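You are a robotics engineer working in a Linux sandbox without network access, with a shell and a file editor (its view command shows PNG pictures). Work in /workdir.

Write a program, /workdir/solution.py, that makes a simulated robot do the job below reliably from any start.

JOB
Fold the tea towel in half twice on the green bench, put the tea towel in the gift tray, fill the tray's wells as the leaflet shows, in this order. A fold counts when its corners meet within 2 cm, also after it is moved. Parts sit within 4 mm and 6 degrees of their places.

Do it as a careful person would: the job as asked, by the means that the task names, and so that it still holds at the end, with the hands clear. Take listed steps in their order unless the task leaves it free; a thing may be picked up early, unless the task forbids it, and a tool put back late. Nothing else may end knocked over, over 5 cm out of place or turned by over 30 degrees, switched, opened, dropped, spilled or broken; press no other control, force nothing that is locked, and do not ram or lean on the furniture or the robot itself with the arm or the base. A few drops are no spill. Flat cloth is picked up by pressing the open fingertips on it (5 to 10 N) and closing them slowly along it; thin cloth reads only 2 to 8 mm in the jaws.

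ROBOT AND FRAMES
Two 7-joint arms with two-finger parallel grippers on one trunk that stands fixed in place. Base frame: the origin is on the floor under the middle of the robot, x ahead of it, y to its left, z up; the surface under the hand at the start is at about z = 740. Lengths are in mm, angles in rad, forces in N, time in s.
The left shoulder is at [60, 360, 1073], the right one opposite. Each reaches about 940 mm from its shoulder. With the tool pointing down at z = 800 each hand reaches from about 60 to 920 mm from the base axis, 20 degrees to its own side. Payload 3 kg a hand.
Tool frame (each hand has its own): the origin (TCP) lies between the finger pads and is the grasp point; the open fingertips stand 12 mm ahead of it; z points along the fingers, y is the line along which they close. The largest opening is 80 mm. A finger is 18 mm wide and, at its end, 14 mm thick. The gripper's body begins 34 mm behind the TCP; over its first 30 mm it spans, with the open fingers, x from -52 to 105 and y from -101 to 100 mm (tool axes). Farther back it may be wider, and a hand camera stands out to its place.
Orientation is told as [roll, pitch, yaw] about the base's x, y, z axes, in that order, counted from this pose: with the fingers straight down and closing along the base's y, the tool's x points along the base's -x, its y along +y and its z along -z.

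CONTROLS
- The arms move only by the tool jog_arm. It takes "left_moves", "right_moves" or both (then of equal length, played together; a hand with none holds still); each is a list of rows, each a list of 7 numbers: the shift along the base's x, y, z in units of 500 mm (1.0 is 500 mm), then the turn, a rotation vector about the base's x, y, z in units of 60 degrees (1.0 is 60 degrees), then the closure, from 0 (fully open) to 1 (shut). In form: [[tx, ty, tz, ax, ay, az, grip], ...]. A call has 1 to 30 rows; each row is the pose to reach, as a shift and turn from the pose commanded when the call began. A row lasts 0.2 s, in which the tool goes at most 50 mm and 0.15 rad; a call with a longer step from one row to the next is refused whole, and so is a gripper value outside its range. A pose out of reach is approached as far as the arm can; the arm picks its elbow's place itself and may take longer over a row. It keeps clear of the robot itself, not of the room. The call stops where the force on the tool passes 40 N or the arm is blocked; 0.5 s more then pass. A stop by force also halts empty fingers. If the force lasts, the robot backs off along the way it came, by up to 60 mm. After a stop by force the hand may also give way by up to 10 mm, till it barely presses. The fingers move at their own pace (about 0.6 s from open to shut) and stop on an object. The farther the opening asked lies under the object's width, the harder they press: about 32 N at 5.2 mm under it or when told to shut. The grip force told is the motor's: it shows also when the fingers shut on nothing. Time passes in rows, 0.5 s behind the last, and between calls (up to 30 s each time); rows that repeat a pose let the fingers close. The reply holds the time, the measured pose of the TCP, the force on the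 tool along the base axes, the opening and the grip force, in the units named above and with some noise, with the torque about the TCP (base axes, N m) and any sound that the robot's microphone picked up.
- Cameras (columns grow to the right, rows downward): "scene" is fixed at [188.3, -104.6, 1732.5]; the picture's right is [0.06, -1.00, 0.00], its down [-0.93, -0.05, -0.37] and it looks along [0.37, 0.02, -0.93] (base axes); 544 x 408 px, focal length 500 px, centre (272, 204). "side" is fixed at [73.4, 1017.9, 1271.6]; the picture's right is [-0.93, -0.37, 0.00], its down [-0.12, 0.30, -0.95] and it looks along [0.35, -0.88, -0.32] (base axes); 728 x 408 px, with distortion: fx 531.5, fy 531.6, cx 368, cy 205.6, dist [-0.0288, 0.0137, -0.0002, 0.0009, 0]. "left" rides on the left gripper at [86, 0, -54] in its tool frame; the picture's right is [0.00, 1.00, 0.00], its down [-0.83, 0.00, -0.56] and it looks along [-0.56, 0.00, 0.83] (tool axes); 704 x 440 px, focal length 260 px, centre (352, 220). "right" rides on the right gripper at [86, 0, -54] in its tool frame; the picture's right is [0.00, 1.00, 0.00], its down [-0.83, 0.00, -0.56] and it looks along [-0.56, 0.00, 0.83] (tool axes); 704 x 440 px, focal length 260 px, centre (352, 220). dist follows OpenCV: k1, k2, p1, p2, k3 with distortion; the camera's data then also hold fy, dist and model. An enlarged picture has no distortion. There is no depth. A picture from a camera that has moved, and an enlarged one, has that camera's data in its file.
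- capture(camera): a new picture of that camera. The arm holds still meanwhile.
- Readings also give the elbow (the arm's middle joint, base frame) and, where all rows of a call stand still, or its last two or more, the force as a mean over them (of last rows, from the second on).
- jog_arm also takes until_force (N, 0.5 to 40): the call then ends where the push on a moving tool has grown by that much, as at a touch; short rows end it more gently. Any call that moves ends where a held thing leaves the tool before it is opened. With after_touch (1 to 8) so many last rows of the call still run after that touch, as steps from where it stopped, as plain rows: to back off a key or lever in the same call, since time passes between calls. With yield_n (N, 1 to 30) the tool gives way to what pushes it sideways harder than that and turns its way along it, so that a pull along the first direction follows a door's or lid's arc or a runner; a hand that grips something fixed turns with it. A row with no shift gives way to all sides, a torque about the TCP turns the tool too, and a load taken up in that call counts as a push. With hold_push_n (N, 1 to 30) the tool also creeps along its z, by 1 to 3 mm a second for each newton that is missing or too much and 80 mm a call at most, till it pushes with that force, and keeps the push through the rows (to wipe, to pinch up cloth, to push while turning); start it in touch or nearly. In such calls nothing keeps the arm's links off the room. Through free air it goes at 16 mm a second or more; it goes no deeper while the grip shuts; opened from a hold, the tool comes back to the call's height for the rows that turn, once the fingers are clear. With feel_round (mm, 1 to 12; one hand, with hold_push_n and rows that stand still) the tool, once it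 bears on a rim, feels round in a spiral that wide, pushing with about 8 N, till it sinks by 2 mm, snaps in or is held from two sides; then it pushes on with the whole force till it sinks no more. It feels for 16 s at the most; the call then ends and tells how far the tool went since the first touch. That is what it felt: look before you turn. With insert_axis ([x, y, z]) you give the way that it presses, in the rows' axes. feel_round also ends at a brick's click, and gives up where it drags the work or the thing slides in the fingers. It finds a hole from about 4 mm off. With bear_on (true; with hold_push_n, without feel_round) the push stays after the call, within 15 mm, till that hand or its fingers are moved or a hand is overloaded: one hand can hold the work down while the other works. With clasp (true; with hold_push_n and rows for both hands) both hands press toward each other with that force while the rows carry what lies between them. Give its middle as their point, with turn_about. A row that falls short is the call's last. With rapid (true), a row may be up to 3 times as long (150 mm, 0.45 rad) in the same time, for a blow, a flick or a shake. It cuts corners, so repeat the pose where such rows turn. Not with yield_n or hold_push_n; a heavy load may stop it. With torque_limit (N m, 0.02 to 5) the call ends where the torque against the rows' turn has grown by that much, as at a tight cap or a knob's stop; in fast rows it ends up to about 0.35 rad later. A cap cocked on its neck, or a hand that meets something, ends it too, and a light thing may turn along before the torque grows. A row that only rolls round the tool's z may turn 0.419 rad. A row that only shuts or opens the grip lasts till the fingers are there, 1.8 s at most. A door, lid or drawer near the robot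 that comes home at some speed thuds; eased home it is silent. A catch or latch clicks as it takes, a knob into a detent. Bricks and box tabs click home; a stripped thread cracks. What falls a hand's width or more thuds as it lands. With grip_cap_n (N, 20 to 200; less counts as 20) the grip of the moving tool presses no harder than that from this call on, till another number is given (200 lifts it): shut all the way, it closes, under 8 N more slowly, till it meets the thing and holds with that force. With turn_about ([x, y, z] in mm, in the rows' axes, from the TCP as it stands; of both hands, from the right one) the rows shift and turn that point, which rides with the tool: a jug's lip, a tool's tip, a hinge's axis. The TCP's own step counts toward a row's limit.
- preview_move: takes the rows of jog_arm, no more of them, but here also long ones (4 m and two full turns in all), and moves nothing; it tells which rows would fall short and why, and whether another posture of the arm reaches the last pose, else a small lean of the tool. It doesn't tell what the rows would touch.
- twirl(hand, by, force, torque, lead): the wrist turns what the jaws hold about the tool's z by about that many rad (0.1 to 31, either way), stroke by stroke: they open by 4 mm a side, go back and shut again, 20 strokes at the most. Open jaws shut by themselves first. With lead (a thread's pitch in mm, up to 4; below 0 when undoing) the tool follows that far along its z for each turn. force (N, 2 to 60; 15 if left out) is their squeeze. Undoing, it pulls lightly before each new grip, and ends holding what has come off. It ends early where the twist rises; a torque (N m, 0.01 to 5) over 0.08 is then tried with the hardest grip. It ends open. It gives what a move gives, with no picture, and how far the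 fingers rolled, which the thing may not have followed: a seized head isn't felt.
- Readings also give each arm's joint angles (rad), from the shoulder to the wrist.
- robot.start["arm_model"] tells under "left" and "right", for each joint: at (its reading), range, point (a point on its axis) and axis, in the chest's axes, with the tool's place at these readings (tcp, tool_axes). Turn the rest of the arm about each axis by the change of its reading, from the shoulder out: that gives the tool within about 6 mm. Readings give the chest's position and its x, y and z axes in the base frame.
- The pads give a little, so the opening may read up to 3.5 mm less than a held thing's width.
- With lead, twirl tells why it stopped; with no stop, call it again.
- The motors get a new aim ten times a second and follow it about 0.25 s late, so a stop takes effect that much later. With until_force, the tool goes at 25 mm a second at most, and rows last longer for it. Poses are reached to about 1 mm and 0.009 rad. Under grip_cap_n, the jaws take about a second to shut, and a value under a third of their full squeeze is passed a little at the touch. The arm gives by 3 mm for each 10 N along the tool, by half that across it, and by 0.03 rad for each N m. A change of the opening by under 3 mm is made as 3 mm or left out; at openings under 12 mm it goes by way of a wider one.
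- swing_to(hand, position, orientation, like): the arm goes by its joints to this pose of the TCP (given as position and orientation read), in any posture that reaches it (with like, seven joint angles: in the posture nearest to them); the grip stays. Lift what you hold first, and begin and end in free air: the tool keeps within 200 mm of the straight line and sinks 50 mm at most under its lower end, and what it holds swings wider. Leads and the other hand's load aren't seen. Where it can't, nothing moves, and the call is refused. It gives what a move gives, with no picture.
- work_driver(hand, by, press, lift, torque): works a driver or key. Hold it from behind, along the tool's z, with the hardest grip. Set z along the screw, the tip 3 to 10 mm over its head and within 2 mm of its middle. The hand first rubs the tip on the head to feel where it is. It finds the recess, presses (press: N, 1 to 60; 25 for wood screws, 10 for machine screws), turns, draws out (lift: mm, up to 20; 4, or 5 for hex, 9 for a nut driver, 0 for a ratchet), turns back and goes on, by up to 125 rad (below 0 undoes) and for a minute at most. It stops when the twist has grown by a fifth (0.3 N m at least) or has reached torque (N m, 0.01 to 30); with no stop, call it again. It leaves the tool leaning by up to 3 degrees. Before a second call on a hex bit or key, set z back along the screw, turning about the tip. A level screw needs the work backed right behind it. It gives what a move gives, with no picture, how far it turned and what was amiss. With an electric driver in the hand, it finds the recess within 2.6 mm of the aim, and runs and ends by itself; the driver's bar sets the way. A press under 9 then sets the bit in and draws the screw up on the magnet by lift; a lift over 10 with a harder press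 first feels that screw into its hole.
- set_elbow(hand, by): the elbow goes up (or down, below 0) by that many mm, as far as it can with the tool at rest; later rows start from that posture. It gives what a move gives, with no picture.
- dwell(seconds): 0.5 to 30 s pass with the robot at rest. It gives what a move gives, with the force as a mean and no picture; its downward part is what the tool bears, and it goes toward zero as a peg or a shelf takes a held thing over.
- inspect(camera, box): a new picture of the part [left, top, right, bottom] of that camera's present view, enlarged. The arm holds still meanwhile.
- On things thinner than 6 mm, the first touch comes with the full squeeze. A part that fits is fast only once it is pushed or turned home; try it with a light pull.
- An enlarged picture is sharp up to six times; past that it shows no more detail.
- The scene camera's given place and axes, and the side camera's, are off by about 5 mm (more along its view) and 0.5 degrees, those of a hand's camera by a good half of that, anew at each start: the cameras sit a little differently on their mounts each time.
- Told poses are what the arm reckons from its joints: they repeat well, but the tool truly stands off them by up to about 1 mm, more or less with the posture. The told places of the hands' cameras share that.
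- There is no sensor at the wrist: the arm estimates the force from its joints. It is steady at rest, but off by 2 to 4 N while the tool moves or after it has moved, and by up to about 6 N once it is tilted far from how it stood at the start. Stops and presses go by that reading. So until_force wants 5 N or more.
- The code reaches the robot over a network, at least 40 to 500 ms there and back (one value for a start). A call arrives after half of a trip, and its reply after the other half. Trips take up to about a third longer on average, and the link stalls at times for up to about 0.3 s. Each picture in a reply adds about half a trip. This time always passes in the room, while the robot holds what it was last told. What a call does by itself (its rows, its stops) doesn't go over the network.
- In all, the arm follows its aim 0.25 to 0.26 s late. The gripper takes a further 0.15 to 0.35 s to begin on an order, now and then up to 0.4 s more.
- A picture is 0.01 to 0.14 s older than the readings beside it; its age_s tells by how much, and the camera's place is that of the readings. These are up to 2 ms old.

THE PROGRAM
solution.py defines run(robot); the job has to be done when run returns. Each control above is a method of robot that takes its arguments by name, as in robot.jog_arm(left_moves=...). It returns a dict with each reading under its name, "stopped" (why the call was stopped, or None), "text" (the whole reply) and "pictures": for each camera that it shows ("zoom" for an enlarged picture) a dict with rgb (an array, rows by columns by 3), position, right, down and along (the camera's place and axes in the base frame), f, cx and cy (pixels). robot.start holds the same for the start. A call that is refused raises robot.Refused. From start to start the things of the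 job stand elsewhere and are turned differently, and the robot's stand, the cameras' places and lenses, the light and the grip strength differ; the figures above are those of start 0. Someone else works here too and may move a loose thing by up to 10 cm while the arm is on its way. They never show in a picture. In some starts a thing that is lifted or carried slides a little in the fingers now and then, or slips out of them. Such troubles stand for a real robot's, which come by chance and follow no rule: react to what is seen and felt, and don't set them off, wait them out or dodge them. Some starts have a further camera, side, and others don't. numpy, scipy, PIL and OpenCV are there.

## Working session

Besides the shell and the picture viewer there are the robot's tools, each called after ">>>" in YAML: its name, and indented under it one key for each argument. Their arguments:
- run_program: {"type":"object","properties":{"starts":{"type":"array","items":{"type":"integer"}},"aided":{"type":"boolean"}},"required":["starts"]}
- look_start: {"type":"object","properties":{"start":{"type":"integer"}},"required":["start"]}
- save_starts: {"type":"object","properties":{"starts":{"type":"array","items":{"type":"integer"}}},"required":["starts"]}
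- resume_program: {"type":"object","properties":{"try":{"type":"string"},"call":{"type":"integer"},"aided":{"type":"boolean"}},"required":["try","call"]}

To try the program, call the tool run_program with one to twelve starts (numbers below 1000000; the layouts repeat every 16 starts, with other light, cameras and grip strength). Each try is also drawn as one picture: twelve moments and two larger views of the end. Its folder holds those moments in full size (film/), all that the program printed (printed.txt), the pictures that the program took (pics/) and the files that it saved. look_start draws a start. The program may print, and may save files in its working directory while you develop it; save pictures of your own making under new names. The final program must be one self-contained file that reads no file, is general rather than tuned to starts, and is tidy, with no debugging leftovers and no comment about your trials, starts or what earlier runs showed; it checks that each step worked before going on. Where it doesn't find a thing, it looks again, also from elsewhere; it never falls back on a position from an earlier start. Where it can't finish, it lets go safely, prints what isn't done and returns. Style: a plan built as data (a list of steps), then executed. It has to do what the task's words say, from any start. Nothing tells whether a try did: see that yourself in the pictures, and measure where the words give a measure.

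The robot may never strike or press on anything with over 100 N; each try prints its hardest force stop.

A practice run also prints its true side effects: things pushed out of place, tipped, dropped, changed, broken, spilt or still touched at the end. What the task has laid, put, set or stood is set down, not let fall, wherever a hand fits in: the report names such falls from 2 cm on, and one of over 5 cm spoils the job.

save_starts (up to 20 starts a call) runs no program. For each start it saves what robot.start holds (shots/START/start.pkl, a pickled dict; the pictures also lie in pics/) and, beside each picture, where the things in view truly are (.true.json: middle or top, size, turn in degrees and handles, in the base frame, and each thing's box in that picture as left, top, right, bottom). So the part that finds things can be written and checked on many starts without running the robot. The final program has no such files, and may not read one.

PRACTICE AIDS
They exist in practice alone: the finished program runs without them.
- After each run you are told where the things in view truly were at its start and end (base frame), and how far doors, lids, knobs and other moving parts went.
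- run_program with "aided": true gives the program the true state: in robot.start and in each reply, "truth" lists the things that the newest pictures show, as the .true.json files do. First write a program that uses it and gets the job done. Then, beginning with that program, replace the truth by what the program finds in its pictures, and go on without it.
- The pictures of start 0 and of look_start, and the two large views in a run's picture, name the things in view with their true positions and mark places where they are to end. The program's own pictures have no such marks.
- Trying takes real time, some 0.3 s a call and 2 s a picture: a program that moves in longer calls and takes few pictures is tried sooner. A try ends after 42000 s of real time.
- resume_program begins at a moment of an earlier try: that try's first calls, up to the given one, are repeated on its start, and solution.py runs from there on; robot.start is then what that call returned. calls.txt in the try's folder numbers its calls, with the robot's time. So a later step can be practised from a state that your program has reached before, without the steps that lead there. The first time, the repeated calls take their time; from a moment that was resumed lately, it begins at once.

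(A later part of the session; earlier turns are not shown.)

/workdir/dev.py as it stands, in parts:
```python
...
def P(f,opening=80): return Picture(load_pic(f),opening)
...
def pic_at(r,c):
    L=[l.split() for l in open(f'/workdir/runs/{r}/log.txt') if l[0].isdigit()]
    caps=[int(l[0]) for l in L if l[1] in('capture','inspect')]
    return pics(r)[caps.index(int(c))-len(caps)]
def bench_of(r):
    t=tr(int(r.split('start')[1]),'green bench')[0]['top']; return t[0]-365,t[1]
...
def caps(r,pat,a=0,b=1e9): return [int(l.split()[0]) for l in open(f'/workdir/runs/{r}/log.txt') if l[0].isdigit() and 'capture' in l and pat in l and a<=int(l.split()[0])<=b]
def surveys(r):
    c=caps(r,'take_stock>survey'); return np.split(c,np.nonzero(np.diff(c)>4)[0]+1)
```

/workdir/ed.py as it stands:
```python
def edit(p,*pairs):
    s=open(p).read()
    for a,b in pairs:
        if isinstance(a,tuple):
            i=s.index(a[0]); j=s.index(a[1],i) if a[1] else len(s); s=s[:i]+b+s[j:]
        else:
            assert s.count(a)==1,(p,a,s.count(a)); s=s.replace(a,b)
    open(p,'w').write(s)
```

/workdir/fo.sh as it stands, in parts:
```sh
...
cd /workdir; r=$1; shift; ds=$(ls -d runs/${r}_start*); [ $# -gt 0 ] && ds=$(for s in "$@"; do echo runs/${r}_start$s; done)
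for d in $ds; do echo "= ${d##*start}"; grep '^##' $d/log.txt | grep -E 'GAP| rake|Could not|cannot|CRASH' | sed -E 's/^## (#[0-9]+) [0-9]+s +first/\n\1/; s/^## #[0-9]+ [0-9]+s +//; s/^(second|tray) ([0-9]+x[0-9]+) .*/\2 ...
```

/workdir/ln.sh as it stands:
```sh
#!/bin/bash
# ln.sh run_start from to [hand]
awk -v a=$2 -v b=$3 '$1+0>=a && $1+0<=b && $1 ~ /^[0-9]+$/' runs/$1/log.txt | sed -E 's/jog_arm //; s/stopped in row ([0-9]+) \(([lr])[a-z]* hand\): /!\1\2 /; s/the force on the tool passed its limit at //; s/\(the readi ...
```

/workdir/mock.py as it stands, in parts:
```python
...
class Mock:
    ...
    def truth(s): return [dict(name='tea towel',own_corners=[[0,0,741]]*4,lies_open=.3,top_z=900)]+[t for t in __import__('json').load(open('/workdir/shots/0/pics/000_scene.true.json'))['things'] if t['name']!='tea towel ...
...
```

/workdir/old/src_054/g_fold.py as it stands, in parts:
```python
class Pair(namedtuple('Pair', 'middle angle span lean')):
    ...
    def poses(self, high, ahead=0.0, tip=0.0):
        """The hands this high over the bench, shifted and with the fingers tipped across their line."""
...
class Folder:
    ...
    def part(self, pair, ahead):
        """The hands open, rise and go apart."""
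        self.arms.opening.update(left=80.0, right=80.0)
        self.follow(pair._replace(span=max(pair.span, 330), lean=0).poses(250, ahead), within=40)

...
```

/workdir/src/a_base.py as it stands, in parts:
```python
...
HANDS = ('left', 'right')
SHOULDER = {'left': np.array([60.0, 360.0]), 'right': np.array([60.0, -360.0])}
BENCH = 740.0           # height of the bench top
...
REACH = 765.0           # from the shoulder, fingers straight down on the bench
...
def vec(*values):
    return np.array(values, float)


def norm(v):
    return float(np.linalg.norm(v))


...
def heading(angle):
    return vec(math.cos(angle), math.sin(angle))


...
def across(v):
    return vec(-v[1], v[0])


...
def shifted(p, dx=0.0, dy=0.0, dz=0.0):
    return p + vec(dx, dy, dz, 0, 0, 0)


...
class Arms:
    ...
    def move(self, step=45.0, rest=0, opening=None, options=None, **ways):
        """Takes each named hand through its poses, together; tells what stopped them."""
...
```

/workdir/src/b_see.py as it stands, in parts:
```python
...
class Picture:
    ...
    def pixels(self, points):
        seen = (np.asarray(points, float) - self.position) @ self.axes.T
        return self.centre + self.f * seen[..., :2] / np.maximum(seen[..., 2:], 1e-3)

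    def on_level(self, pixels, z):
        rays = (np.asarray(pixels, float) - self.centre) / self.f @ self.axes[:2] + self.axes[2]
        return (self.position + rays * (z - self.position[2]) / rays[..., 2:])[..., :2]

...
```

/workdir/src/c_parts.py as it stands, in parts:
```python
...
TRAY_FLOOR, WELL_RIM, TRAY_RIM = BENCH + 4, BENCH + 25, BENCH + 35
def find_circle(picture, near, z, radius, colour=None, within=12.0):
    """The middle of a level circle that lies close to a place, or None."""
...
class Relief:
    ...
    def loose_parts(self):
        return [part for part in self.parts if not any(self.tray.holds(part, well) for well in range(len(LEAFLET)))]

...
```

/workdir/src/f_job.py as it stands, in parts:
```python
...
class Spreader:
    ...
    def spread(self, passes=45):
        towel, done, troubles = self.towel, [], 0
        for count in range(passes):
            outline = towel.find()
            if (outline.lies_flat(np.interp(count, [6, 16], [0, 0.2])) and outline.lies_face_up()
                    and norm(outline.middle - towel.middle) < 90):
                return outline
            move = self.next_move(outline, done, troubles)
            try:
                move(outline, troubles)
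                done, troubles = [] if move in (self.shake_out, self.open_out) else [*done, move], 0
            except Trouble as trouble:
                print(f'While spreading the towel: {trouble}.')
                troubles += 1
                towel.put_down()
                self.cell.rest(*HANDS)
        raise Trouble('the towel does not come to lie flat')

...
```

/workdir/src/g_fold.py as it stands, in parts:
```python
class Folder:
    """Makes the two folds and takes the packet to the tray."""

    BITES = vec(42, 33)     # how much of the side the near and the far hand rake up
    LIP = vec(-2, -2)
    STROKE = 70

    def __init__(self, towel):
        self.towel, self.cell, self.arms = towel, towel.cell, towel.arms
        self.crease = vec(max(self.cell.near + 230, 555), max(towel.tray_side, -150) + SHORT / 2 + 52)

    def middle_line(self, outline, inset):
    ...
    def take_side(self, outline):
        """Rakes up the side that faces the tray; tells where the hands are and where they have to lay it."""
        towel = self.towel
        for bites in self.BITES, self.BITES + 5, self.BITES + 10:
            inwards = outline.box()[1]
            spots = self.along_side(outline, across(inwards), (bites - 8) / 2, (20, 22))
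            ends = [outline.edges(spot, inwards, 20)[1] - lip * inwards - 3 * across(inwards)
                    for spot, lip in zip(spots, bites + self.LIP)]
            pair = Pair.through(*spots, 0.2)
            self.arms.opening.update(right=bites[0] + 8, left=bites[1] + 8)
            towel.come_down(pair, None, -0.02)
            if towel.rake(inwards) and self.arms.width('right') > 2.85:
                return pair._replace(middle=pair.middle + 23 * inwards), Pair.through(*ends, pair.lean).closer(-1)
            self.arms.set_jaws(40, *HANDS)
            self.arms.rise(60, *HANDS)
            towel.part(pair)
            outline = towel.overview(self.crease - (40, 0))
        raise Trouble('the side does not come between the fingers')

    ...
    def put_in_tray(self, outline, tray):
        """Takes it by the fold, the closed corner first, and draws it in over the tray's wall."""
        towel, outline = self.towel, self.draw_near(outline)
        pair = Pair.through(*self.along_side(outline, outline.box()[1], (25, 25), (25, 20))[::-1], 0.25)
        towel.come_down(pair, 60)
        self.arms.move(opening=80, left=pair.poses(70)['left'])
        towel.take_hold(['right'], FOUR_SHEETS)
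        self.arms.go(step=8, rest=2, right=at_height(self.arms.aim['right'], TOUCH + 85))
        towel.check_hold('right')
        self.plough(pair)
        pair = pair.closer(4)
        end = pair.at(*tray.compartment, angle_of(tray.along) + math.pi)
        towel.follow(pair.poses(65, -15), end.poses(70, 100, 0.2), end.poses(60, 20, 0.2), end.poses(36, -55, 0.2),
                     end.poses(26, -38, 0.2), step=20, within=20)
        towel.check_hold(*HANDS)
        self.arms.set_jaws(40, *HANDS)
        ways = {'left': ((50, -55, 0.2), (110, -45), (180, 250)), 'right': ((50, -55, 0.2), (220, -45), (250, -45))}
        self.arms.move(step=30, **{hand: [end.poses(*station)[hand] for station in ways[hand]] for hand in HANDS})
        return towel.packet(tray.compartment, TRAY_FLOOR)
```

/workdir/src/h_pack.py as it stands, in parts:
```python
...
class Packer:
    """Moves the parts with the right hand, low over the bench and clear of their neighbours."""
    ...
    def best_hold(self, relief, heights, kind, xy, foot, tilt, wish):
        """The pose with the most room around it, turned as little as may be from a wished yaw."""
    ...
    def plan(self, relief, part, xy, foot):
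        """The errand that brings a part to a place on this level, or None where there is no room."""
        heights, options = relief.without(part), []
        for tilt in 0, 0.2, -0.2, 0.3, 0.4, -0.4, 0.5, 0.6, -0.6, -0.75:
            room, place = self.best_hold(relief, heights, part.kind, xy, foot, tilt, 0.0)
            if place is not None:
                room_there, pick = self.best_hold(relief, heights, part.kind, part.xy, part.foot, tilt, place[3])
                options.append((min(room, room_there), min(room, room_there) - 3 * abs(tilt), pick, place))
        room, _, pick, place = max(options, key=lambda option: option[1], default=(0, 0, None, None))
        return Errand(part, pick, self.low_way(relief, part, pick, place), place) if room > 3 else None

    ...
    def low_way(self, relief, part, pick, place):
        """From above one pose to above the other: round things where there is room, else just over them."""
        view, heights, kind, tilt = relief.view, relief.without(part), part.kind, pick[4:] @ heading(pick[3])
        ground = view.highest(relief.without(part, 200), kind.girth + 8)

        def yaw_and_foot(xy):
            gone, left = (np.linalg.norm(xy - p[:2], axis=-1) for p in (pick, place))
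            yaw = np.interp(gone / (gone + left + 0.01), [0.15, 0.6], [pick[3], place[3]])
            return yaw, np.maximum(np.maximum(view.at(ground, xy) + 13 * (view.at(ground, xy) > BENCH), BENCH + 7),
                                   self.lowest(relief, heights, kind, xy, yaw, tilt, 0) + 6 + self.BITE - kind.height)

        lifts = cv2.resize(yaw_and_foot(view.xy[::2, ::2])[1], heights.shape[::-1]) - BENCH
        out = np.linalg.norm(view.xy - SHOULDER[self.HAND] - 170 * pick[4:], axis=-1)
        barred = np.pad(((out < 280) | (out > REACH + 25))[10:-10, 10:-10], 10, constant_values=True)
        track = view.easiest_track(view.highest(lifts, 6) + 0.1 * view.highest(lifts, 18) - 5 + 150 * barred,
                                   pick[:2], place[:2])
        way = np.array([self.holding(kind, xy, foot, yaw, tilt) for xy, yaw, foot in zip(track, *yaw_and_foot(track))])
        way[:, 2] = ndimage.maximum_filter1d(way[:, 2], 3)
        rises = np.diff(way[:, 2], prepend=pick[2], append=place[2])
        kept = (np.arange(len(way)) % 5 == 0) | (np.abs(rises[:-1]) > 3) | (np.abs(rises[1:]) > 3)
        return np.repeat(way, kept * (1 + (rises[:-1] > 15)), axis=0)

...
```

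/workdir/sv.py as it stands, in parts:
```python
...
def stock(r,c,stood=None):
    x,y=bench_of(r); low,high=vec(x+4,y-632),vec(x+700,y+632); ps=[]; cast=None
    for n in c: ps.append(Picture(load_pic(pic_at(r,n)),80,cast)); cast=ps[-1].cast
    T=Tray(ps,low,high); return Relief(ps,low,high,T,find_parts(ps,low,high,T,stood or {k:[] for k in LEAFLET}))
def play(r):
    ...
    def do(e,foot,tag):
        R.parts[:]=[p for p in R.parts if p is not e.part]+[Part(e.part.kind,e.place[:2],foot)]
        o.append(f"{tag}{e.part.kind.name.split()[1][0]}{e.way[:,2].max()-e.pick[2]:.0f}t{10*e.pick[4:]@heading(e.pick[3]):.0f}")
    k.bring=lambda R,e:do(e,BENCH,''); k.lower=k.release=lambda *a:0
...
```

View /workdir/runs/163_start130/film.png

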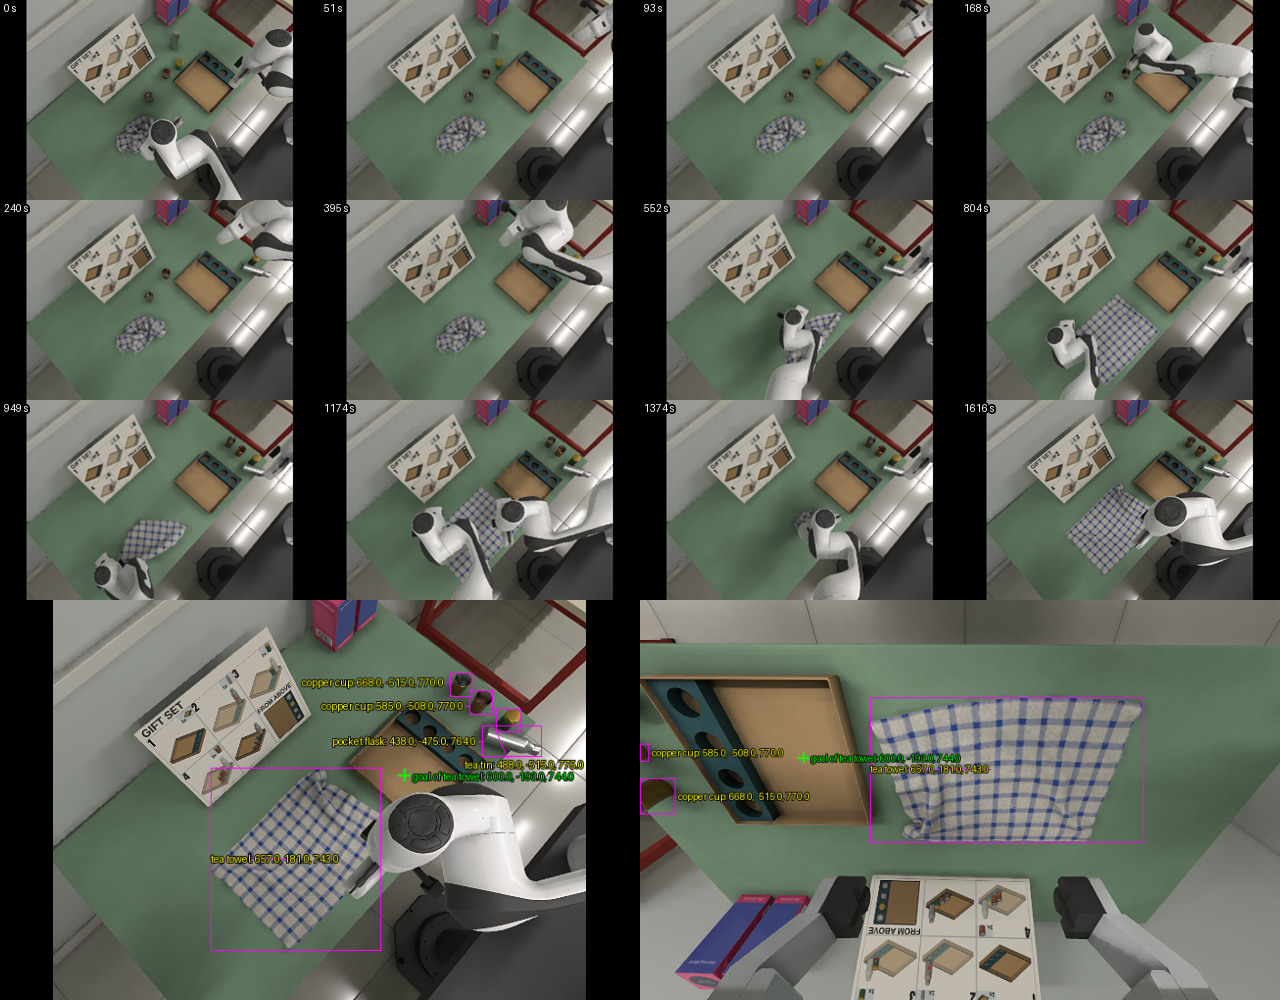

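```bash
cd /workdir; ./ln.sh 163_start130 38 48 r | cut -c1-220; echo;  ./ln.sh 163_start130 120 126 r | cut -c1-200; echo; ./ln.sh 163_start131 62 68 r | cut -c1-330; echo; ./ln.sh 163_start140 282 292 | cut -c1-400; grep -A1 -E '^(43|44|45|46) ' runs/163_start130/calls.txt | cut -c1-200
```

```text
38 bring>pinpoint>travel t=70  | r [906 -266 989] F[1 1 0] w55.1 J0.3,0.9,-0.3,0.3,-0.0
39 capture set_aside>bring>pinpoint
40 clear_bench>set_aside>bring t=71  | r [906 -266 923] F[3 2 1] w55.1 J0.4,1.0,-0.3,0.4,-0.1
41 clear_bench>set_aside>bring t=73  | r [906 -266 889] F[2 2 2] w55.1 J0.3,1.0,-0.3,0.4,-0.1
42 set_aside>bring>set_jaws t=75  | r [906 -265 890] F[3 2 5] w32.0 J0.3,1.0,-0.3,0.4,-0.1
43 clear_bench>set_aside>bring t=80  | r [488 -515 896] F[2 2 1] w31.4 J-1.8,0.4,1.4,0.2,-0.7
44 clear_bench>set_aside>lower t=81 !2r touch| r [489 -515 896] F[2 2 2] w31.4 J-1.8,0.4,1.4,0.2,-0.7
45 clear_bench>set_aside>lower t=82 !2r touch| r [489 -515 896] F[2 2 4] w31.4 J-1.8,0.4,1.4,0.2,-0.7
46 set_aside>release>set_jaws t=84  | r [489 -515 896] F[2 1 3] w54.5 J-1.8,0.4,1.4,0.2,-0.7
47 clear_bench>set_aside>release t=85  | r [489 -515 965] F[4 2 -0] w54.5 J-2.6,0.3,2.1,0.1,-0.6
48 take_stock>survey>travel t=86  | r [489 -515 965] F[3 2 -0] w54.5 J-2.6,0.3,2.1,0.1,-0.6

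120 clear_bench>set_aside>bring t=269  | r [806 -86 790] F[2 1 2] w71.0 J0.4,1.1,-0.1,0.2,-0.3
121 set_aside>bring>set_jaws t=271  | r [806 -86 790] F[2 1 1] w48.5 J0.4,1.1,-0.1,0.2,-0.3
122 clear_bench>set_aside>bring t=277  | r [578 -515 797] F[0 -1 0] w48.5 J-0.3,0.5,0.0,0.5,-1.2
123 clear_bench>set_aside>lower t=278 !2r touch| r [578 -516 796] F[0 -1 1] w48.5 J-0.3,0.5,0.0,0.5,-1.2
124 clear_bench>set_aside>lower t=279 !3r touch| r [578 -516 796] F[0 -0 0] w48.5 J-0.3,0.5,0.0,0.5,-1.2
125 set_aside>release>set_jaws t=280  | r [578 -516 796] F[0 -1 -0] w71.6 J-0.3,0.5,0.0,0.5,-1.2
126 clear_bench>set_aside>release t=281  | r [578 -515 866] F[0 -0 0] w71.6 J-0.2,0.3,-0.0,0.4,-1.1

62 clear_bench>set_aside>bring t=127  | r [926 -312 790] F[-2 0 3] w71.0 J0.3,1.3,-0.5,-0.1,-2.3
63 set_aside>bring>set_jaws t=129  | r [926 -312 790] F[-1 0 1] w49.3 J0.3,1.3,-0.5,-0.1,-2.3
64 clear_bench>set_aside>bring t=134  | r [832 -448 797] F[1 -2 2] w49.3 J0.2,1.6,-0.8,0.1,-1.3 REACH right hand out of reach, approached as far as the arm can: row 24 (row 24: the arm is stretched; s
65 let_go>put_back t=136  | r [828 -450 808] F[-2 -2 2] w49.3 J0.2,1.5,-0.8,0.1,-1.3 REACH right hand out of reach, approached as far as the arm can: row 3 (row 3: the arm is stretched; short by 4.0 m
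66 let_go>put_back>lower t=142  | r [897 -353 792] F[-2 -0 2] w49.3 J0.4,1.3,-0.5,-0.1,-2.0
67 let_go>put_back>lower t=146 !13r touch| r [924 -314 789] F[-1 -1 0] w49.0 J0.3,1.3,-0.4,-0.2,-2.2
68 put_back>release>set_jaws t=147  | r [924 -314 789] F[-2 -1 1] w71.0 J0.3,1.3,-0.4,-0.2,-2.2

282 put_in_tray>plough>clasp t=684  | l [384 103 762] F[-0 -0 3] w7.5 J-1.2,-0.8,2.2,1.6,-0.2 | r [560 131 836] F[0 -4 -1] w7.0 J0.4,1.0,0.5,-0.3,-2.4
283 put_in_tray>put_in_tray>follow t=691  | l [357 -280 778] F[2 -1 1] w4.2 J-1.2,-1.5,1.9,1.1,0.8 | r [540 -282 777] F[3 -2 0] w7.0 J-0.5,0.6,0.6,-0.1,-3.0
284 put_in_tray>put_in_tray>set_jaws t=693  | l [357 -278 778] F[2 -2 1] w40.3 J-1.2,-1.5,1.9,1.1,0.8 | r [540 -282 777] F[4 -1 -0] w40.0 J-0.5,0.6,0.6,-0.1,-3.0
285 put_in_tray>put_in_tray t=695  | l [357 -294 814] F[1 0 0] w40.3 J-1.1,-1.7,1.6,1.4,0.7 | r [540 -295 858] F[2 -1 -1] w40.0 J-0.5,0.3,0.6,-0.0,-3.0 REACH left hand out of reach, approached as far 
286 put_in_tray>packet>travel t=696  | l [357 -294 814] F[1 0 1] w80.1 J-1.1,-1.7,1.6,1.4,0.7 | r [541 -295 880] F[1 -1 1] w80.1 J-0.5,0.3,0.6,-0.0,-3.0 REACH left hand out of reach, approached as far
287 let_go>rest>travel t=697  | l [357 -294 814] F[1 0 1] w80.1 J-1.1,-1.7,1.6,1.4,0.7 | r [541 -295 880] F[1 -1 1] w80.1 J-0.5,0.3,0.6,-0.0,-3.0 REACH left hand out of reach, approached as far as the
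288 let_go>rest>travel t=702  | l [357 -294 814] F[1 -0 1] w80.1 J-1.1,-1.7,1.6,1.4,0.7 | r [470 -316 1047] F[2 -4 -1] w80.1 J-0.7,-0.4,0.7,0.4,-1.5 REACH right hand out of reach, approached as far as
289 let_go>rest>travel t=703  | l [357 -294 814] F[1 -1 1] w80.1 J-1.1,-1.7,1.6,1.4,0.7 | r [470 -315 1046] F[2 -4 -1] w80.1 J-0.7,-0.4,0.7,0.4,-1.5 REACH left hand out of reach, approached as far as 
290 let_go>rest>travel t=704  | l [357 -294 814] F[1 -1 1] w80.1 J-1.1,-1.7,1.6,1.4,0.7 | r [470 -316 1046] F[2 -4 -1] w80.1 J-0.7,-0.4,0.7,0.4,-1.5 REACH right hand out of reach, approached as far as
291 swing_to let_go>rest>swing t=709  | l [380 661 1080] F[1 0 -1] w80.1 J-0.7,-0.3,-0.0,-0.0,-0.7 | r [471 -315 1046] F[1 -3 -0] w80.1 J-0.7,-0.4,0.7,0.4,-1.5
292 swing_to let_go>rest>swing t=712  | l [380 660 1080] F[0 -1 -1] w80.1 J-0.7,-0.3,-0.0,-0.0,-0.7 | r [420 -330 1080] F[3 -2 -2] w80.1 J-0.2,-0.6,0.2,0.1,-0.0
43 80.3 s jog_arm
44 81.3 s jog_arm
45 82.3 s jog_arm
46 83.5 s jog_arm
47 84.7 s jog_arm
```

```bash
cd /workdir; grep '^##' runs/163_start135/log.txt | grep -E 'lower|survey|Could|done|While' | cut -c4-110 | sed 's/Could not [^:]*:/!/; s/While spreading the towel/W/; s/pocket //; s/copper //; s/tea //' | tr '\n' ';'; echo; cat runs/1[2-6][0-9]_start*/log.txt | grep '^##' | grep ' lower ' | awk '{k=$6" "($8=="up7"?"park":"seat"); v=$7; b=(v<-3)?"<-3":(v<1.5)?"ok":(v<12)?"1.5-12":">12"; c[k" "b]++} END{for(i in c)print i,c[i]}' | sort; grep -h ' lower ' runs/1[2-6][0-9]_start*/log.txt -H | awk '$7>1.5 && $7<12' | cut -c6-70
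```

```text
#45 82s  lower flask 0.2 up7;#68 125s  lower tin 0.2 up7;#91 170s  lower cup 0.0 up7;#115 216s  lower cup -0.2 up7;#299 645s ! again.;#625 1436s  lower flask 0.2 up48;#651 1484s  lower tin 0.0 up48;#678 1537s  lower cup 17.9 up48;#681 1541s  lower cup 17.5 up48;#684 1545s  lower cup 17.5 up48;#684 1545s ! the cup does not go into its well.;#686 1552s  lower cup -0.4 up48;#718 1608s  lower cup 16.7 up48;#721 1612s  lower cup 19.0 up48;#724 1616s  lower cup 18.0 up48;#724 1616s ! the cup does not go into its well.;#726 1622s  lower cup 0.9 up48;#758 1677s  lower cup 17.0 up48;#761 1681s  lower cup 17.4 up48;#764 1685s  lower cup 16.8 up48;#764 1685s ! the cup does not go into its well.;#766 1692s  lower cup -0.9 up48;#797 1747s  lower cup 0.7 up48;#825 1802s  lower cup -1.6 up48;#843 1836s The job is done.;
cup park 1.5-12 4
cup park ok 92
cup seat 1.5-12 3
cup seat <-3 1
cup seat >12 27
cup seat ok 63
flask park 1.5-12 1
flask park ok 52
flask seat <-3 2
flask seat ok 32
tin park 1.5-12 1
tin park ok 56
tin seat 1.5-12 1
tin seat >12 1
tin seat ok 30
120_start84/log.txt:## #75 148s  lower tea tin 7.1 up9
135_start94/log.txt:## #140 269s  lower copper cup 6.4 up7
135_start98/log.txt:## #518 1213s  lower copper cup 6.5 up48
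159_start110/log.txt:## #90 174s  lower copper cup 7.6 up7
162_start116/log.txt:## #71 163s  lower copper cup 7.3 up17
163_start128/log.txt:## #91 176s  lower copper cup 6.7 up7
163_start130/log.txt:## #45 82s  lower pocket flask 7.1 up7
163_start130/log.txt:## #124 279s  lower copper cup 5.8 up7
163_start133/log.txt:## #90 215s  lower tea tin 7.0 up7
163_start137/log.txt:## #564 1318s  lower copper cup 4.4 up48
```

```bash
cd /workdir; grep -E '^(285|288) ' runs/163_start140/log.txt | sed 's/.*REACH//'; ./ln.sh 163_start135 668 684 r | cut -c1-200 | sed 's/fill_well>//'; echo; ./ln.sh 163_start135 708 724 r | grep -E 'lower|pinpoint>tr|set_jaws' | cut -c1-200 | sed 's/fill_well>//';  echo; ./ln.sh 163_start135 787 798 r | grep -E 'lower|pinpoint>tr|set_jaws' | cut -c1-200 | sed 's/fill_well>//'
```

```text
 left hand out of reach, approached as far as the arm can: row 3 (row 3: the arm would meet the other arm; short by 8.0 mm and 0.017 rad)
 right hand out of reach, approached as far as the arm can: row 19 (row 19: the arm would meet the other arm; short by 8.0 mm and 0.175 rad)
668 seat>pinpoint>travel t=1520  | r [414 -281 940] F[-2 -2 1] w80.0 J-0.1,-0.4,0.3,0.2,0.1
669 capture seat>pinpoint
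670 bring>pinpoint>travel t=1524  | r [606 -468 890] F[-2 -2 1] w71.0 J-0.3,0.3,0.1,-0.0,-0.2
671 capture seat>bring>pinpoint
672 seat>bring t=1525  | r [605 -470 822] F[-3 -1 0] w71.0 J-0.3,0.4,0.1,-0.1,-0.1
673 seat>bring t=1527  | r [605 -470 791] F[-2 -2 0] w71.0 J-0.3,0.5,0.1,-0.1,-0.1
674 seat>bring>set_jaws t=1529  | r [606 -470 791] F[-2 -2 -0] w49.9 J-0.3,0.5,0.1,-0.1,-0.1
675 seat>bring t=1533  | r [416 -280 838] F[-1 -2 0] w49.9 J-0.1,0.0,0.3,-0.0,0.2
676 seat t=1534  | r [416 -280 831] F[-1 -1 -0] w49.9 J-0.1,0.0,0.3,-0.0,0.2
677 seat>lower t=1536 !7r touch| r [416 -281 812] F[-3 -2 -1] w49.9 J-0.1,0.1,0.2,-0.1,0.3
678 seat>lower t=1537 !2r touch| r [416 -281 812] F[-2 -4 -0] w49.8 J-0.1,0.1,0.2,-0.1,0.3
679 seat t=1538  | r [416 -280 830] F[-1 -2 -0] w49.8 J-0.1,0.0,0.3,-0.0,0.3
680 seat>lower t=1540 !7r touch| r [416 -280 812] F[-2 -3 1] w49.8 J-0.1,0.1,0.2,-0.1,0.3
681 seat>lower t=1541 !2r touch| r [416 -280 812] F[-1 -2 0] w49.6 J-0.1,0.1,0.2,-0.1,0.3
682 seat t=1542  | r [416 -283 830] F[-2 -2 -2] w49.6 J-0.1,0.0,0.3,-0.1,0.3
683 seat>lower t=1544 !7r touch| r [416 -282 812] F[-2 -1 -0] w49.6 J-0.1,0.1,0.2,-0.2,0.3
684 seat>lower t=1545 !3r touch| r [416 -282 812] F[-2 -1 0] w49.4 J-0.1,0.1,0.2,-0.2,0.3

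708 seat>pinpoint>travel t=1591  | r [414 -279 940] F[-1 -2 1] w80.0 J-0.0,-0.3,0.3,0.2,0.1
710 bring>pinpoint>travel t=1594  | r [604 -468 890] F[-1 -2 0] w71.0 J-0.3,0.3,0.1,-0.0,-0.2
714 seat>bring>set_jaws t=1600  | r [603 -469 790] F[-1 -1 0] w49.8 J-0.2,0.5,0.0,-0.0,-0.1
717 seat>lower t=1606 !7r touch| r [415 -279 811] F[0 -2 1] w49.8 J0.0,0.1,0.2,-0.1,0.3
718 seat>lower t=1608 !3r touch| r [416 -279 811] F[0 -3 1] w49.6 J0.0,0.1,0.2,-0.1,0.3
720 seat>lower t=1610 !6r touch| r [414 -278 814] F[-1 -3 1] w49.6 J-0.0,0.1,0.2,-0.1,0.3
721 seat>lower t=1612 !3r touch| r [414 -278 813] F[-2 -2 -0] w49.4 J-0.0,0.1,0.2,-0.1,0.3
723 seat>lower t=1614 !7r touch| r [414 -282 813] F[-2 -2 1] w49.4 J-0.0,0.1,0.2,-0.1,0.3
724 seat>lower t=1616 !3r touch| r [414 -282 812] F[-3 -1 -0] w49.4 J-0.0,0.1,0.2,-0.1,0.3

787 seat>pinpoint>travel t=1729  | r [447 -295 1017] F[-0 -1 1] w79.5 J0.1,-0.4,0.1,0.0,-0.4
788 seat>pinpoint>travel t=1731  | r [414 -279 940] F[-3 -2 1] w79.5 J0.1,-0.3,0.2,0.1,0.1
790 bring>pinpoint>travel t=1734  | r [586 -468 891] F[-1 -2 -0] w71.5 J-0.2,0.2,-0.0,0.0,-0.2
794 seat>bring>set_jaws t=1739  | r [586 -469 791] F[-0 -2 0] w49.9 J-0.2,0.5,-0.0,0.0,-0.2
797 seat>lower t=1747 !11r touch| r [417 -280 795] F[-2 -2 0] w49.9 J0.1,0.2,0.1,-0.1,0.3
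798 seat>release>set_jaws t=1748  | r [417 -280 795] F[-2 -2 -0] w70.9 J0.1,0.2,0.1,-0.1,0.3
```

```bash
cd /workdir; ls runs/163_start135/pics | sed -n 100,103p; grep 'release>set_jaws' runs/163_start135/log.txt | sed 's/| l .*| r/r/' | cut -c1-90; cat > t1.py <<'E'
from dev import *
ims=[]
for r,ns in (('163_start135',(669,671,711,791,819)),('163_start137',caps('163_start137','seat>bring>pinpoint')[2:3])):
  for n in ns:
    n=min(caps(r,'pinpoint'),key=lambda c:abs(c-n)); p=P(pic_at(r,n)); ims.append(cv2.resize(np.clip(p.rgb[120:300,252:452]*1.3,0,255).astype(np.uint8),None,fx=2.2,fy=2.2,interpolation=cv2.INTER_CUBIC))
    near=p.on_level(p.centre+(0,-15),800)
    if n!=669:
        c=find_circle(p,near,800,24.6,None,12)
        pts=p.pixels([[*c+24.6*heading(a),800] for a in np.arange(24)*math.pi/12])
        for q in (pts-(252,120))*2.2: cv2.circle(ims[-1],(int(q[0]),int(q[1])),1,(0,255,255),-1)
        print(n,c.round(1),[ (rr,find_circle(p,near,800,rr,None,12).round(1).tolist()) for rr in (23.5,25.5)])
cv2.imwrite('v/a.png',np.vstack([np.hstack(ims[:3]),np.hstack(ims[3:])])[...,::-1])
E
python t1.py
```

```text
201_left.png
212_right.json
212_right.png
214_right.json
46 jog_arm set_aside>release>set_jaws t=83  r [397 -471 889] F[1 -1 2] w54.6 J0.0,-0.2,-0.
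69 jog_arm set_aside>release>set_jaws t=127  r [516 -470 799] F[-1 -2 1] w64.3 J0.0,0.3,-0
92 jog_arm set_aside>release>set_jaws t=171  r [606 -471 790] F[-2 -1 1] w70.7 J0.1,0.5,-0
116 jog_arm set_aside>release>set_jaws t=217  r [696 -471 790] F[-1 -2 1] w71.5 J-0.2,0.7,
626 jog_arm seat>release>set_jaws t=1437  r [552 -282 893] F[-1 -1 0] w54.7 J0.3,0.1,-0.1,
652 jog_arm seat>release>set_jaws t=1485  r [484 -281 803] F[-1 1 1] w65.0 J0.3,0.3,0.1,0.
687 jog_arm put_back>release>set_jaws t=1553  r [605 -471 789] F[-1 -1 -0] w71.4 J-0.3,0.5
727 jog_arm put_back>release>set_jaws t=1623  r [603 -470 791] F[-2 -1 1] w71.4 J-0.3,0.5,
767 jog_arm put_back>release>set_jaws t=1693  r [586 -470 789] F[-1 -1 1] w71.5 J-0.2,0.5,
798 jog_arm seat>release>set_jaws t=1748  r [417 -280 795] F[-2 -2 -0] w70.9 J0.1,0.2,0.1,
826 jog_arm seat>release>set_jaws t=1804  r [349 -280 792] F[-2 -1 1] w71.4 J0.1,0.1,0.2,0
671 [ 607.1 -472.1] [(23.5, [605.7, -472.2]), (25.5, [607.7, -472.2])]
711 [ 604.8 -471.2] [(23.5, [603.4, -471.0]), (25.5, [605.3, -471.4])]
791 [ 587.4 -471.4] [(23.5, [586.1, -471.1]), (25.5, [588.2, -471.4])]
819 [ 697.4 -471.7] [(23.5, [696.6, -471.5]), (25.5, [698.2, -471.8])]
532 [ 550.4 -602. ] [(23.5, [549.5, -601.9]), (25.5, [551.1, -602.0])]
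```

View /workdir/v/a.png

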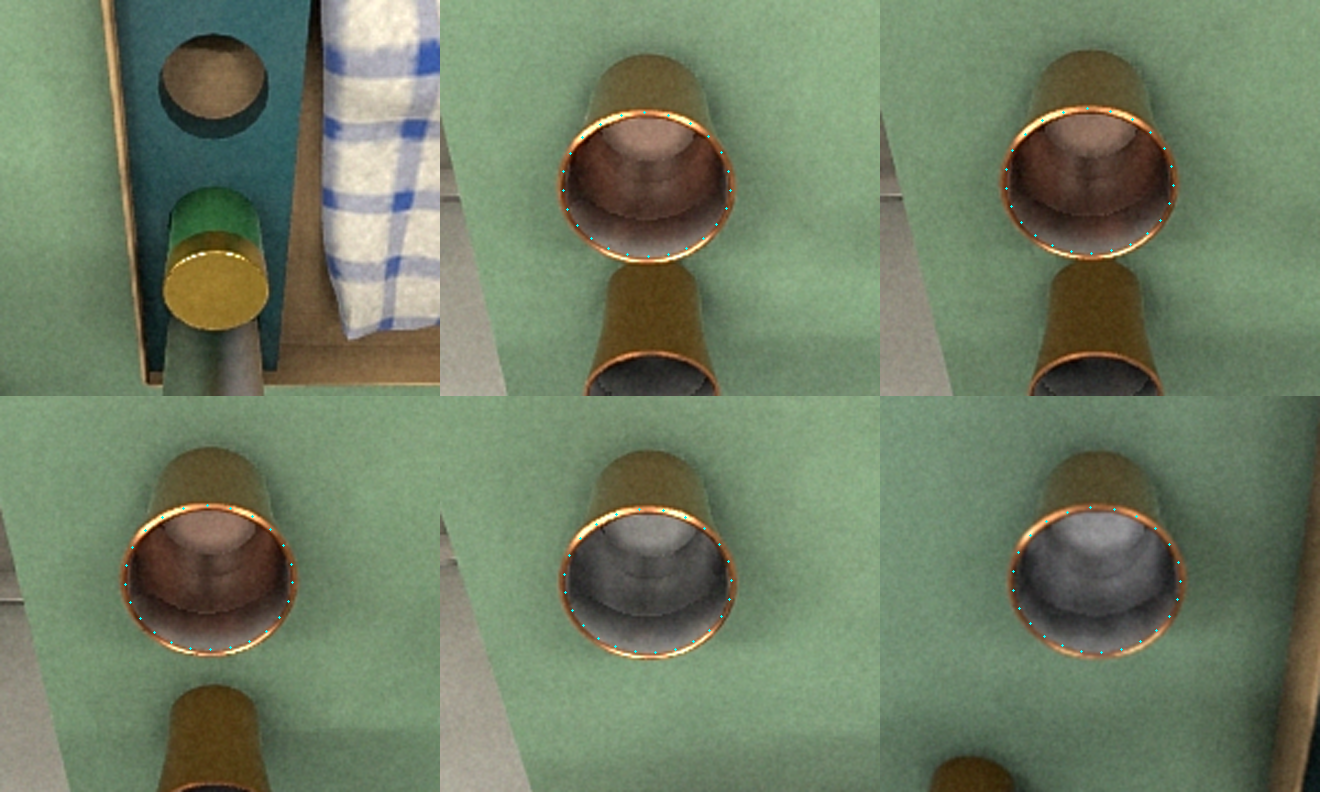

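```bash
cd /workdir; python - <<'E'
from dev import *
for s in (0,7,10): print([ (t['name'],t.get('size'),[k for k in t if k not in('name','size','centre','yaw','tilt','foot_top_z')]) for t in truth(s) if 'cup' in t['name']])
print(json.load(open('shots/0/pics/000_scene.true.json')).keys())
E
ls v | head -30; ls runs | head -5; ls data | head -20; grep -l 'leaflet' exp/*.py
```

```text
[('copper cup', [51.0, 51.0, 60.0], []), ('copper cup', [51.0, 51.0, 60.0], [])]
[('copper cup', [51.0, 51.0, 60.0], []), ('copper cup', [51.0, 51.0, 60.0], [])]
[('copper cup', [51.0, 51.0, 60.0], []), ('copper cup', [51.0, 51.0, 60.0], [])]
dict_keys(['time_s', 'things'])
a.png
scenes0.png
scenes1.png
towels.png
002_start0
003_start0
004_start0
004_start6
005_start0
028_start1
028_start10
028_start11
028_start12
028_start14
028_start2
028_start3
028_start5
028_start7
028_start8
030_start22
031_start22
033_start22
```

```bash
cd /workdir; ls runs/00[2-5]_start0/pics/*zoom*.png
```

```text
runs/003_start0/pics/001_zoom.png
runs/003_start0/pics/002_zoom.png
```

View /workdir/runs/003_start0/pics/001_zoom.png

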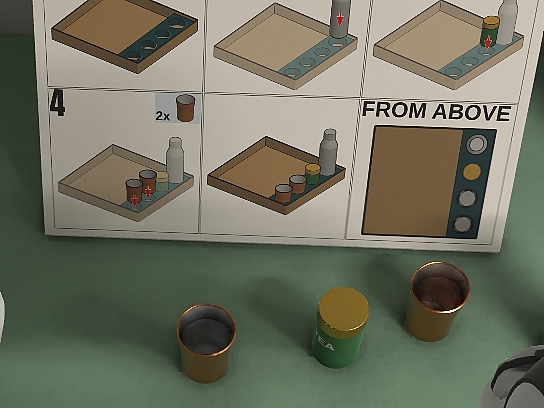

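```bash
cd /workdir; cat > t1.py <<'E'
from sv import *
r='163_start135'; x,y=bench_of(r); c=[c for c in surveys(r) if 650<c[0]<668][0]; R=stock(r,c)
cell=types.SimpleNamespace(near=x,left_edge=y+640,right_edge=y-640,arms=None); k=Packer(cell)
print(R.tray.strip,[(p.kind.name,p.xy.round()) for p in R.parts])
p=min(R.loose_parts(),key=lambda p:p.xy[0]); e=k.plan(R,p,vec(416,-281),TRAY_FLOOR)
print(' '.join(f'{w[0]:.0f},{w[1]:.0f},{w[2]:.0f},{w[3]:.1f}' for w in e.way))
E
python t1.py; for r in $(grep -l 'lower copper cup 1[2-9]\|lower copper cup 2' runs/1[2-6]*/log.txt); do echo $r $(grep -B1 -E '^## .* lower copper cup .* up4' $r | grep -E 'lower' | sed -E 's/.*\| r \[(\S+) (\S+) \S+\] F.* w(\S+) .*/\1,\2w\3/; s/^##.*cup (\S+) .*/=\1;/' | tr -d '\n'); done; echo; grep -h -B1 -E '^## .* lower copper cup -?[0-9]\.. up4' runs/1[56]*/log.txt | grep '| r' | sed -E 's/.*\| r \[(\S+) (\S+) \S+\] F.* w(\S+) .*/\1w\3/' | sort | tr '\n' ' '
```

```text
[ 446. -277.] [('pocket flask', array([ 552., -282.])), ('tea tin', array([ 482., -280.])), ('copper cup', array([ 606., -466.])), ('copper cup', array([ 696., -466.]))]
606,-466,797,-0.0 584,-448,797,-0.0 564,-437,797,-0.0 544,-436,797,-0.0 524,-436,797,-0.0 504,-432,797,-0.0 484,-417,797,0.0 464,-407,797,0.0 444,-388,797,0.0 425,-370,797,0.0 418,-360,797,0.0 417,-356,838,0.0 417,-356,838,0.0 416,-352,838,0.0 416,-332,838,0.0 416,-312,838,0.0 416,-292,838,0.0 416,-281,838,0.0
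runs/135_start98/log.txt 567,-332w49.0=-0.4;498,-332w48.1=28.4;668,-509w47.8=6.5;508,-333w49.9=-0.5;
runs/162_start122/log.txt 416,-282w49.9=-0.1;348,-282w49.9=17.8;350,-283w49.9=17.7;347,-282w49.9=16.5;348,-281w49.9=17.3;349,-284w49.9=17.7;699,-45w49.9=-0.5;351,-282w49.9=18.0;352,-282w49.9=17.4;349,-282w49.9=18.0;350,-280w49.9=17.7;350,-284w49.9=17.5;700,-46w49.9=-0.5;351,-282w49.9=17.7;353,-283w49.9=16.5;351,-283w49.9=17.5;351,-281w49.5=17.4;351,-284w49.5=16.8;699,-46w49.5=-0.8;354,-283w49.9=17.0;357,-283w49.9=21.5;352,-283w49.9=-0.6;
runs/163_start135/log.txt 416,-281w49.8=17.9;416,-280w49.6=17.5;416,-282w49.4=17.5;606,-472w49.4=-0.4;416,-279w49.6=16.7;414,-278w49.4=19.0;414,-282w49.4=18.0;603,-470w49.3=0.9;416,-280w49.8=17.0;418,-278w49.6=17.4;417,-281w49.4=16.8;588,-470w49.4=-0.9;417,-280w49.9=0.7;349,-280w49.3=-1.6;

347w49.9 349w49.3 352w49.9 393w49.5 397w49.9 398w49.6 398w50.2 399w49.6 401w49.8 415w49.2 416w49.9 417w49.9 448w49.6 448w49.9 449w48.0 449w48.8 449w49.2 449w49.8 462w49.8 465w49.1 466w48.4 466w48.5 467w48.1 468w48.3 498w49.0 498w49.2 499w48.6 499w48.7 516w49.2 516w49.8 516w49.9 517w49.0 517w49.2 517w49.9 566w49.3 566w49.8 567w48.8 567w49.6 588w49.4 603w49.3 606w49.4 699w49.5 699w49.9 700w49.9 
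```

```bash
cd /workdir; cat > e1.py <<'E'
from ed import edit
edit('src/g_fold.py',
('''        ways = {'left': ((50, -55, 0.2), (110, -45), (180, 250)), 'right': ((50, -55, 0.2), (220, -45), (250, -45))}
        self.arms.move(step=30, **{hand: [end.poses(*station)[hand] for station in ways[hand]] for hand in HANDS})
''','''        self.arms.move(step=30, **{hand: [end.poses(50, -55, 0.2)[hand], end.poses(high, -45)[hand]]
                                   for hand, high in zip(HANDS, (100, 200))})
        self.arms.move(left=[shifted(self.arms.aim['left'], *by * end.forwards, dz) for by, dz in ((120, 0), (300, 80))])
'''),
("- 3 * across(inwards)","- 8 * across(inwards)"),
("BITES = vec(42, 33)","BITES = vec(42, 35)"))
edit('src/h_pack.py',
('''                room_there, pick = self.best_hold(relief, heights, part.kind, part.xy, part.foot, tilt, place[3])
                options''','''                room_there, pick = self.best_hold(relief, heights, part.kind, part.xy, part.foot, tilt, place[3])
                if pick is not None and norm(part.xy - SHOULDER[self.HAND]) > REACH:
                    room, place = self.best_hold(relief, heights, part.kind, xy, foot, tilt, pick[3])
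                options'''),
('''        lifts = cv2.resize(yaw_and_foot(view.xy[::2, ::2])[1], heights.shape[::-1]) - BENCH
        out = np.linalg.norm(view.xy - SHOULDER[self.HAND] - 170 * pick[4:], axis=-1)
''','''        yaws, feet = (cv2.resize(layer, heights.shape[::-1]) for layer in yaw_and_foot(view.xy[::2, ::2]))
        lifts, out = feet - BENCH, np.abs((view.xy - SHOULDER[self.HAND]) @ [1, 1j] - 170 * tilt * np.exp(1j * yaws))
'''))
edit('sv.py',("t{10*e.pick[4:]@heading(e.pick[3]):.0f}\")","t{10*e.pick[4:]@heading(e.pick[3]):.0f}\"+(f'R{far:.0f}y{e.pick[3]:.1f},{e.place[3]:.1f}' if (far:=np.linalg.norm(e.way[:,:2]-SHOULDER['right']-170*e.way[:,4:],axis=1).max())>772 else ''))"))
E
python e1.py; python sv.py; python -c "
from sv import *
play('163_start131'); play('163_start130'); play('163_start139')"; head -1 runs/162_start122/log.txt runs/163_start135/log.txt runs/163_start138/log.txt | cut -c1-150; grep -l getcwd exp/*.py; sed -n 60,80p exp/common.py; cat exp/zig.py | head -20
```

```text
126/14 n4 f7t0 t7t0 c7t4 c7t0 >f48t0 >t48t4 >c48t0 >c48t0
125/13 n4 t7t0 f7t0 c7t0 c7t0 >f48t0 >t48t4 >c48t0 >c48t0
124/12 n4 t7t0 c7t0 f7t0 c7t0 >f48t0 >t48t4 >c48t0 >c48t-2
123/11 n4 c7t4R785y0.0,0.0 f7t0 t7t0 c7t2R776y-1.1,-1.3 >f48t0 >t48t4 >c48t0 >c48t0
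122/10 n4 c7t0 t7t0 f7t0 >f48t0 >t48t3 >c48t0 >c48t-2
121/9 n4 f7t0 t7t4 c7t0 c7t0 >f48t0 >t48t3 >c48t0 >c48t0
120/8 n4 f7t0 c7t0R788y0.4,0.5 t7t4R780y-0.2,-0.5 >f48t0 >t48t3 >c48t0 >c48t0
119/7 n4 f7t0 t7t0 c7t0 c7t0 >f48t0 >t48t4 >c48t0 >c48t0
118/6 n4 t7t0 f7t0 c7t0 c7t2 >f48t0 >t48t4 >c48t0 >c48t0
117/5 n4 f7t0 c7t0 t7t5 c7t0 >f48t0 >t48t4 >c48t0 >c48t0
116/4 n4 f7t0 t7t0 c7t0 >f48t0 >t48t3 >c48t0 >c48t-4
115/3 n4 t7t0 c7t6R780y-0.3,-0.5 f7t2 c7t0R776y0.0,-0.0 >f48t0 >t48t4 >c48t0 >c48t0
114/2 n4 f7t5 t7t0 c7t2 c7t5R789y0.0,0.6 >f48t0 >t48t4 >c48t0 >c48t0
111/15 n4 t7t0 f7t0 c7t0 c7t0 >f48t0 >t48t4 >c48t0 >c48t0
97/1 n4 t7t0 c7t0 f7t0 >f48t0 >t48t4 >c48t0 >c48t0
96/0 n4 f7t0 t7t0 c7t0 >f48t0 >t48t3 >c48t0 >c48t0
131/3 n4 t7t2 c7t-8 f7t3 c7t0R777y-0.0,-0.0 >f48t0 >t48t4 >c48t0 >c48t0
130/2 n4 f7t6 t7t0 c7t2 c7t5R789y0.0,0.6 >f48t0 >t48t3 >c48t0 >c48t0
139/11 n4 f7t0 c7t5 t7t0 c7t2R783y-0.8,-1.3 >f73t0 >t48t4 >c48t0 >c48t0
==> runs/162_start122/log.txt <==
0 start spied t=0  | l [529 317 1081] F[0 0 0] w80.0 J0.0,-0.2,0.1,0.0,0.1 | r [506 -173 1006] F[0 0 0] w80.0 J0.3,-0.1,0.1,0.0,0.4

==> runs/163_start135/log.txt <==
0 start spied t=0  | l [503 263 1078] F[0 0 0] w80.0 J0.1,-0.3,0.1,0.0,0.2 | r [527 -186 1064] F[0 0 0] w80.0 J0.2,-0.1,0.1,0.0,0.3

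==> runs/163_start138/log.txt <==
0 start spied t=0  | l [590 300 1047] F[0 0 0] w79.9 J0.1,-0.0,0.0,0.0,0.1 | r [597 -215 1080] F[0 0 0] w79.9 J0.2,0.0,0.1,-0.0,0.3
    T=Tray.__new__(Tray); T.strip=vec(near+170,by-382); T.along=vec(1,0); T.compartment=T.strip+(0,139); T.wells=[T.strip+(1.5-i)*WELL_PITCH*T.along for i in range(4)]
    j.tray=T; j.towel=Towel(c,T); j.spreader,j.folder=Spreader(j.towel),Folder(j.towel)
    return robot,j,true
SIDE56=None
def side(robot,xyz,half,cam=None):
    d=cam or SIDE56; v=np.asarray(xyz,float)-d['position']; z=v@d['along']; u=d['cx']+d['f']*(v@d['right'])/z; w=d['cy']+d['f']*(v@d['down'])/z; h=d['f']*half/z
    try: robot.inspect(camera='side',box=[max(0,int(u-h*1.4)),max(0,int(w-h)),min(727,int(u+h*1.4)),min(407,int(w+h))])
    except robot.Refused as e: print('side',e)
def rel(robot,T,tag):
    """corners in the frame of the hands: ahead of their line, and outwards of the nearer / left hand"""
    l,r=(T.arms.measured(h)[:2] for h in HANDS); u=unit(l-r); c=robot.cor; wide=norm(l-r)>250
    out=[[(q[:2]-l)@-across(u),max((q[:2]-l)@u,(r-q[:2])@u) if wide else (q[:2]-l)@u,q[2]-740] for q in c]
    print(' ',tag,str(np.round(out).astype(int).tolist()).replace(', ',','),'top',int(robot.T['tea towel'][0]['top_z']-740))
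def watch(robot):
    hook(Towel,'land',before=lambda t,*a:rel(robot,t,'pleated'),after=lambda r,t,*a:rel(robot,t,'landed'))
    hook(Towel,'check_hold',before=lambda t,*a:rel(robot,t,'held'))
SIDE56={'position': [194.1, 699.7, 1229.0], 'right': [-0.8881, -0.4597, 0.0], 'down': [-0.1921, 0.3712, -0.9085], 'along': [0.4176, -0.8068, -0.4179], 'f': 484.0, 'cx': 368.0, 'cy': 205.6}
def take_edge(T, outline, out, flap, inset, opening, lean=0.0, sink=7):
    middle, axis, length, width = outline.box()
    along, size = (axis, length) if abs(axis @ out) < 0.7 else (across(axis), width)
    along = along * math.copysign(1, across(along) @ out)
    spots = []
    for s in -along, along:
        on_line = outline.edges(middle + s * (size / 2 - 50), across(along))[1] - flap * across(along)
        spots.append(outline.edges(on_line, s)[1] - inset * s)
    pair = Pair.through(*spots, lean); pair = pair._replace(angle=nearest_turn(pair.angle, math.pi/2))
    wide = pair._replace(angle=np.clip(pair.angle, 0.9, math.pi-0.9), span=max(pair.span, 220))
    T.cell.travel(opening=opening, **wide.poses(200))
    T.follow(pair.poses(100), pair.poses(20), pair.poses(8), rest=1)
    rel(T.arms.robot,T,'before')
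    T.take_hold(HANDS, sink); print(' pleats',[T.arms.width(h) for h in HANDS]); rel(T.arms.robot,T,'pleated')
    return pair
def zoom(T,box=(172,130,532,390)):
    for h in HANDS: T.arms.robot.inspect(camera=h,box=list(box))
def zigzag(T, pair, base, length, flap, opening):
    robot=T.arms.robot; near=flap+opening/2; H=length-near+12
```

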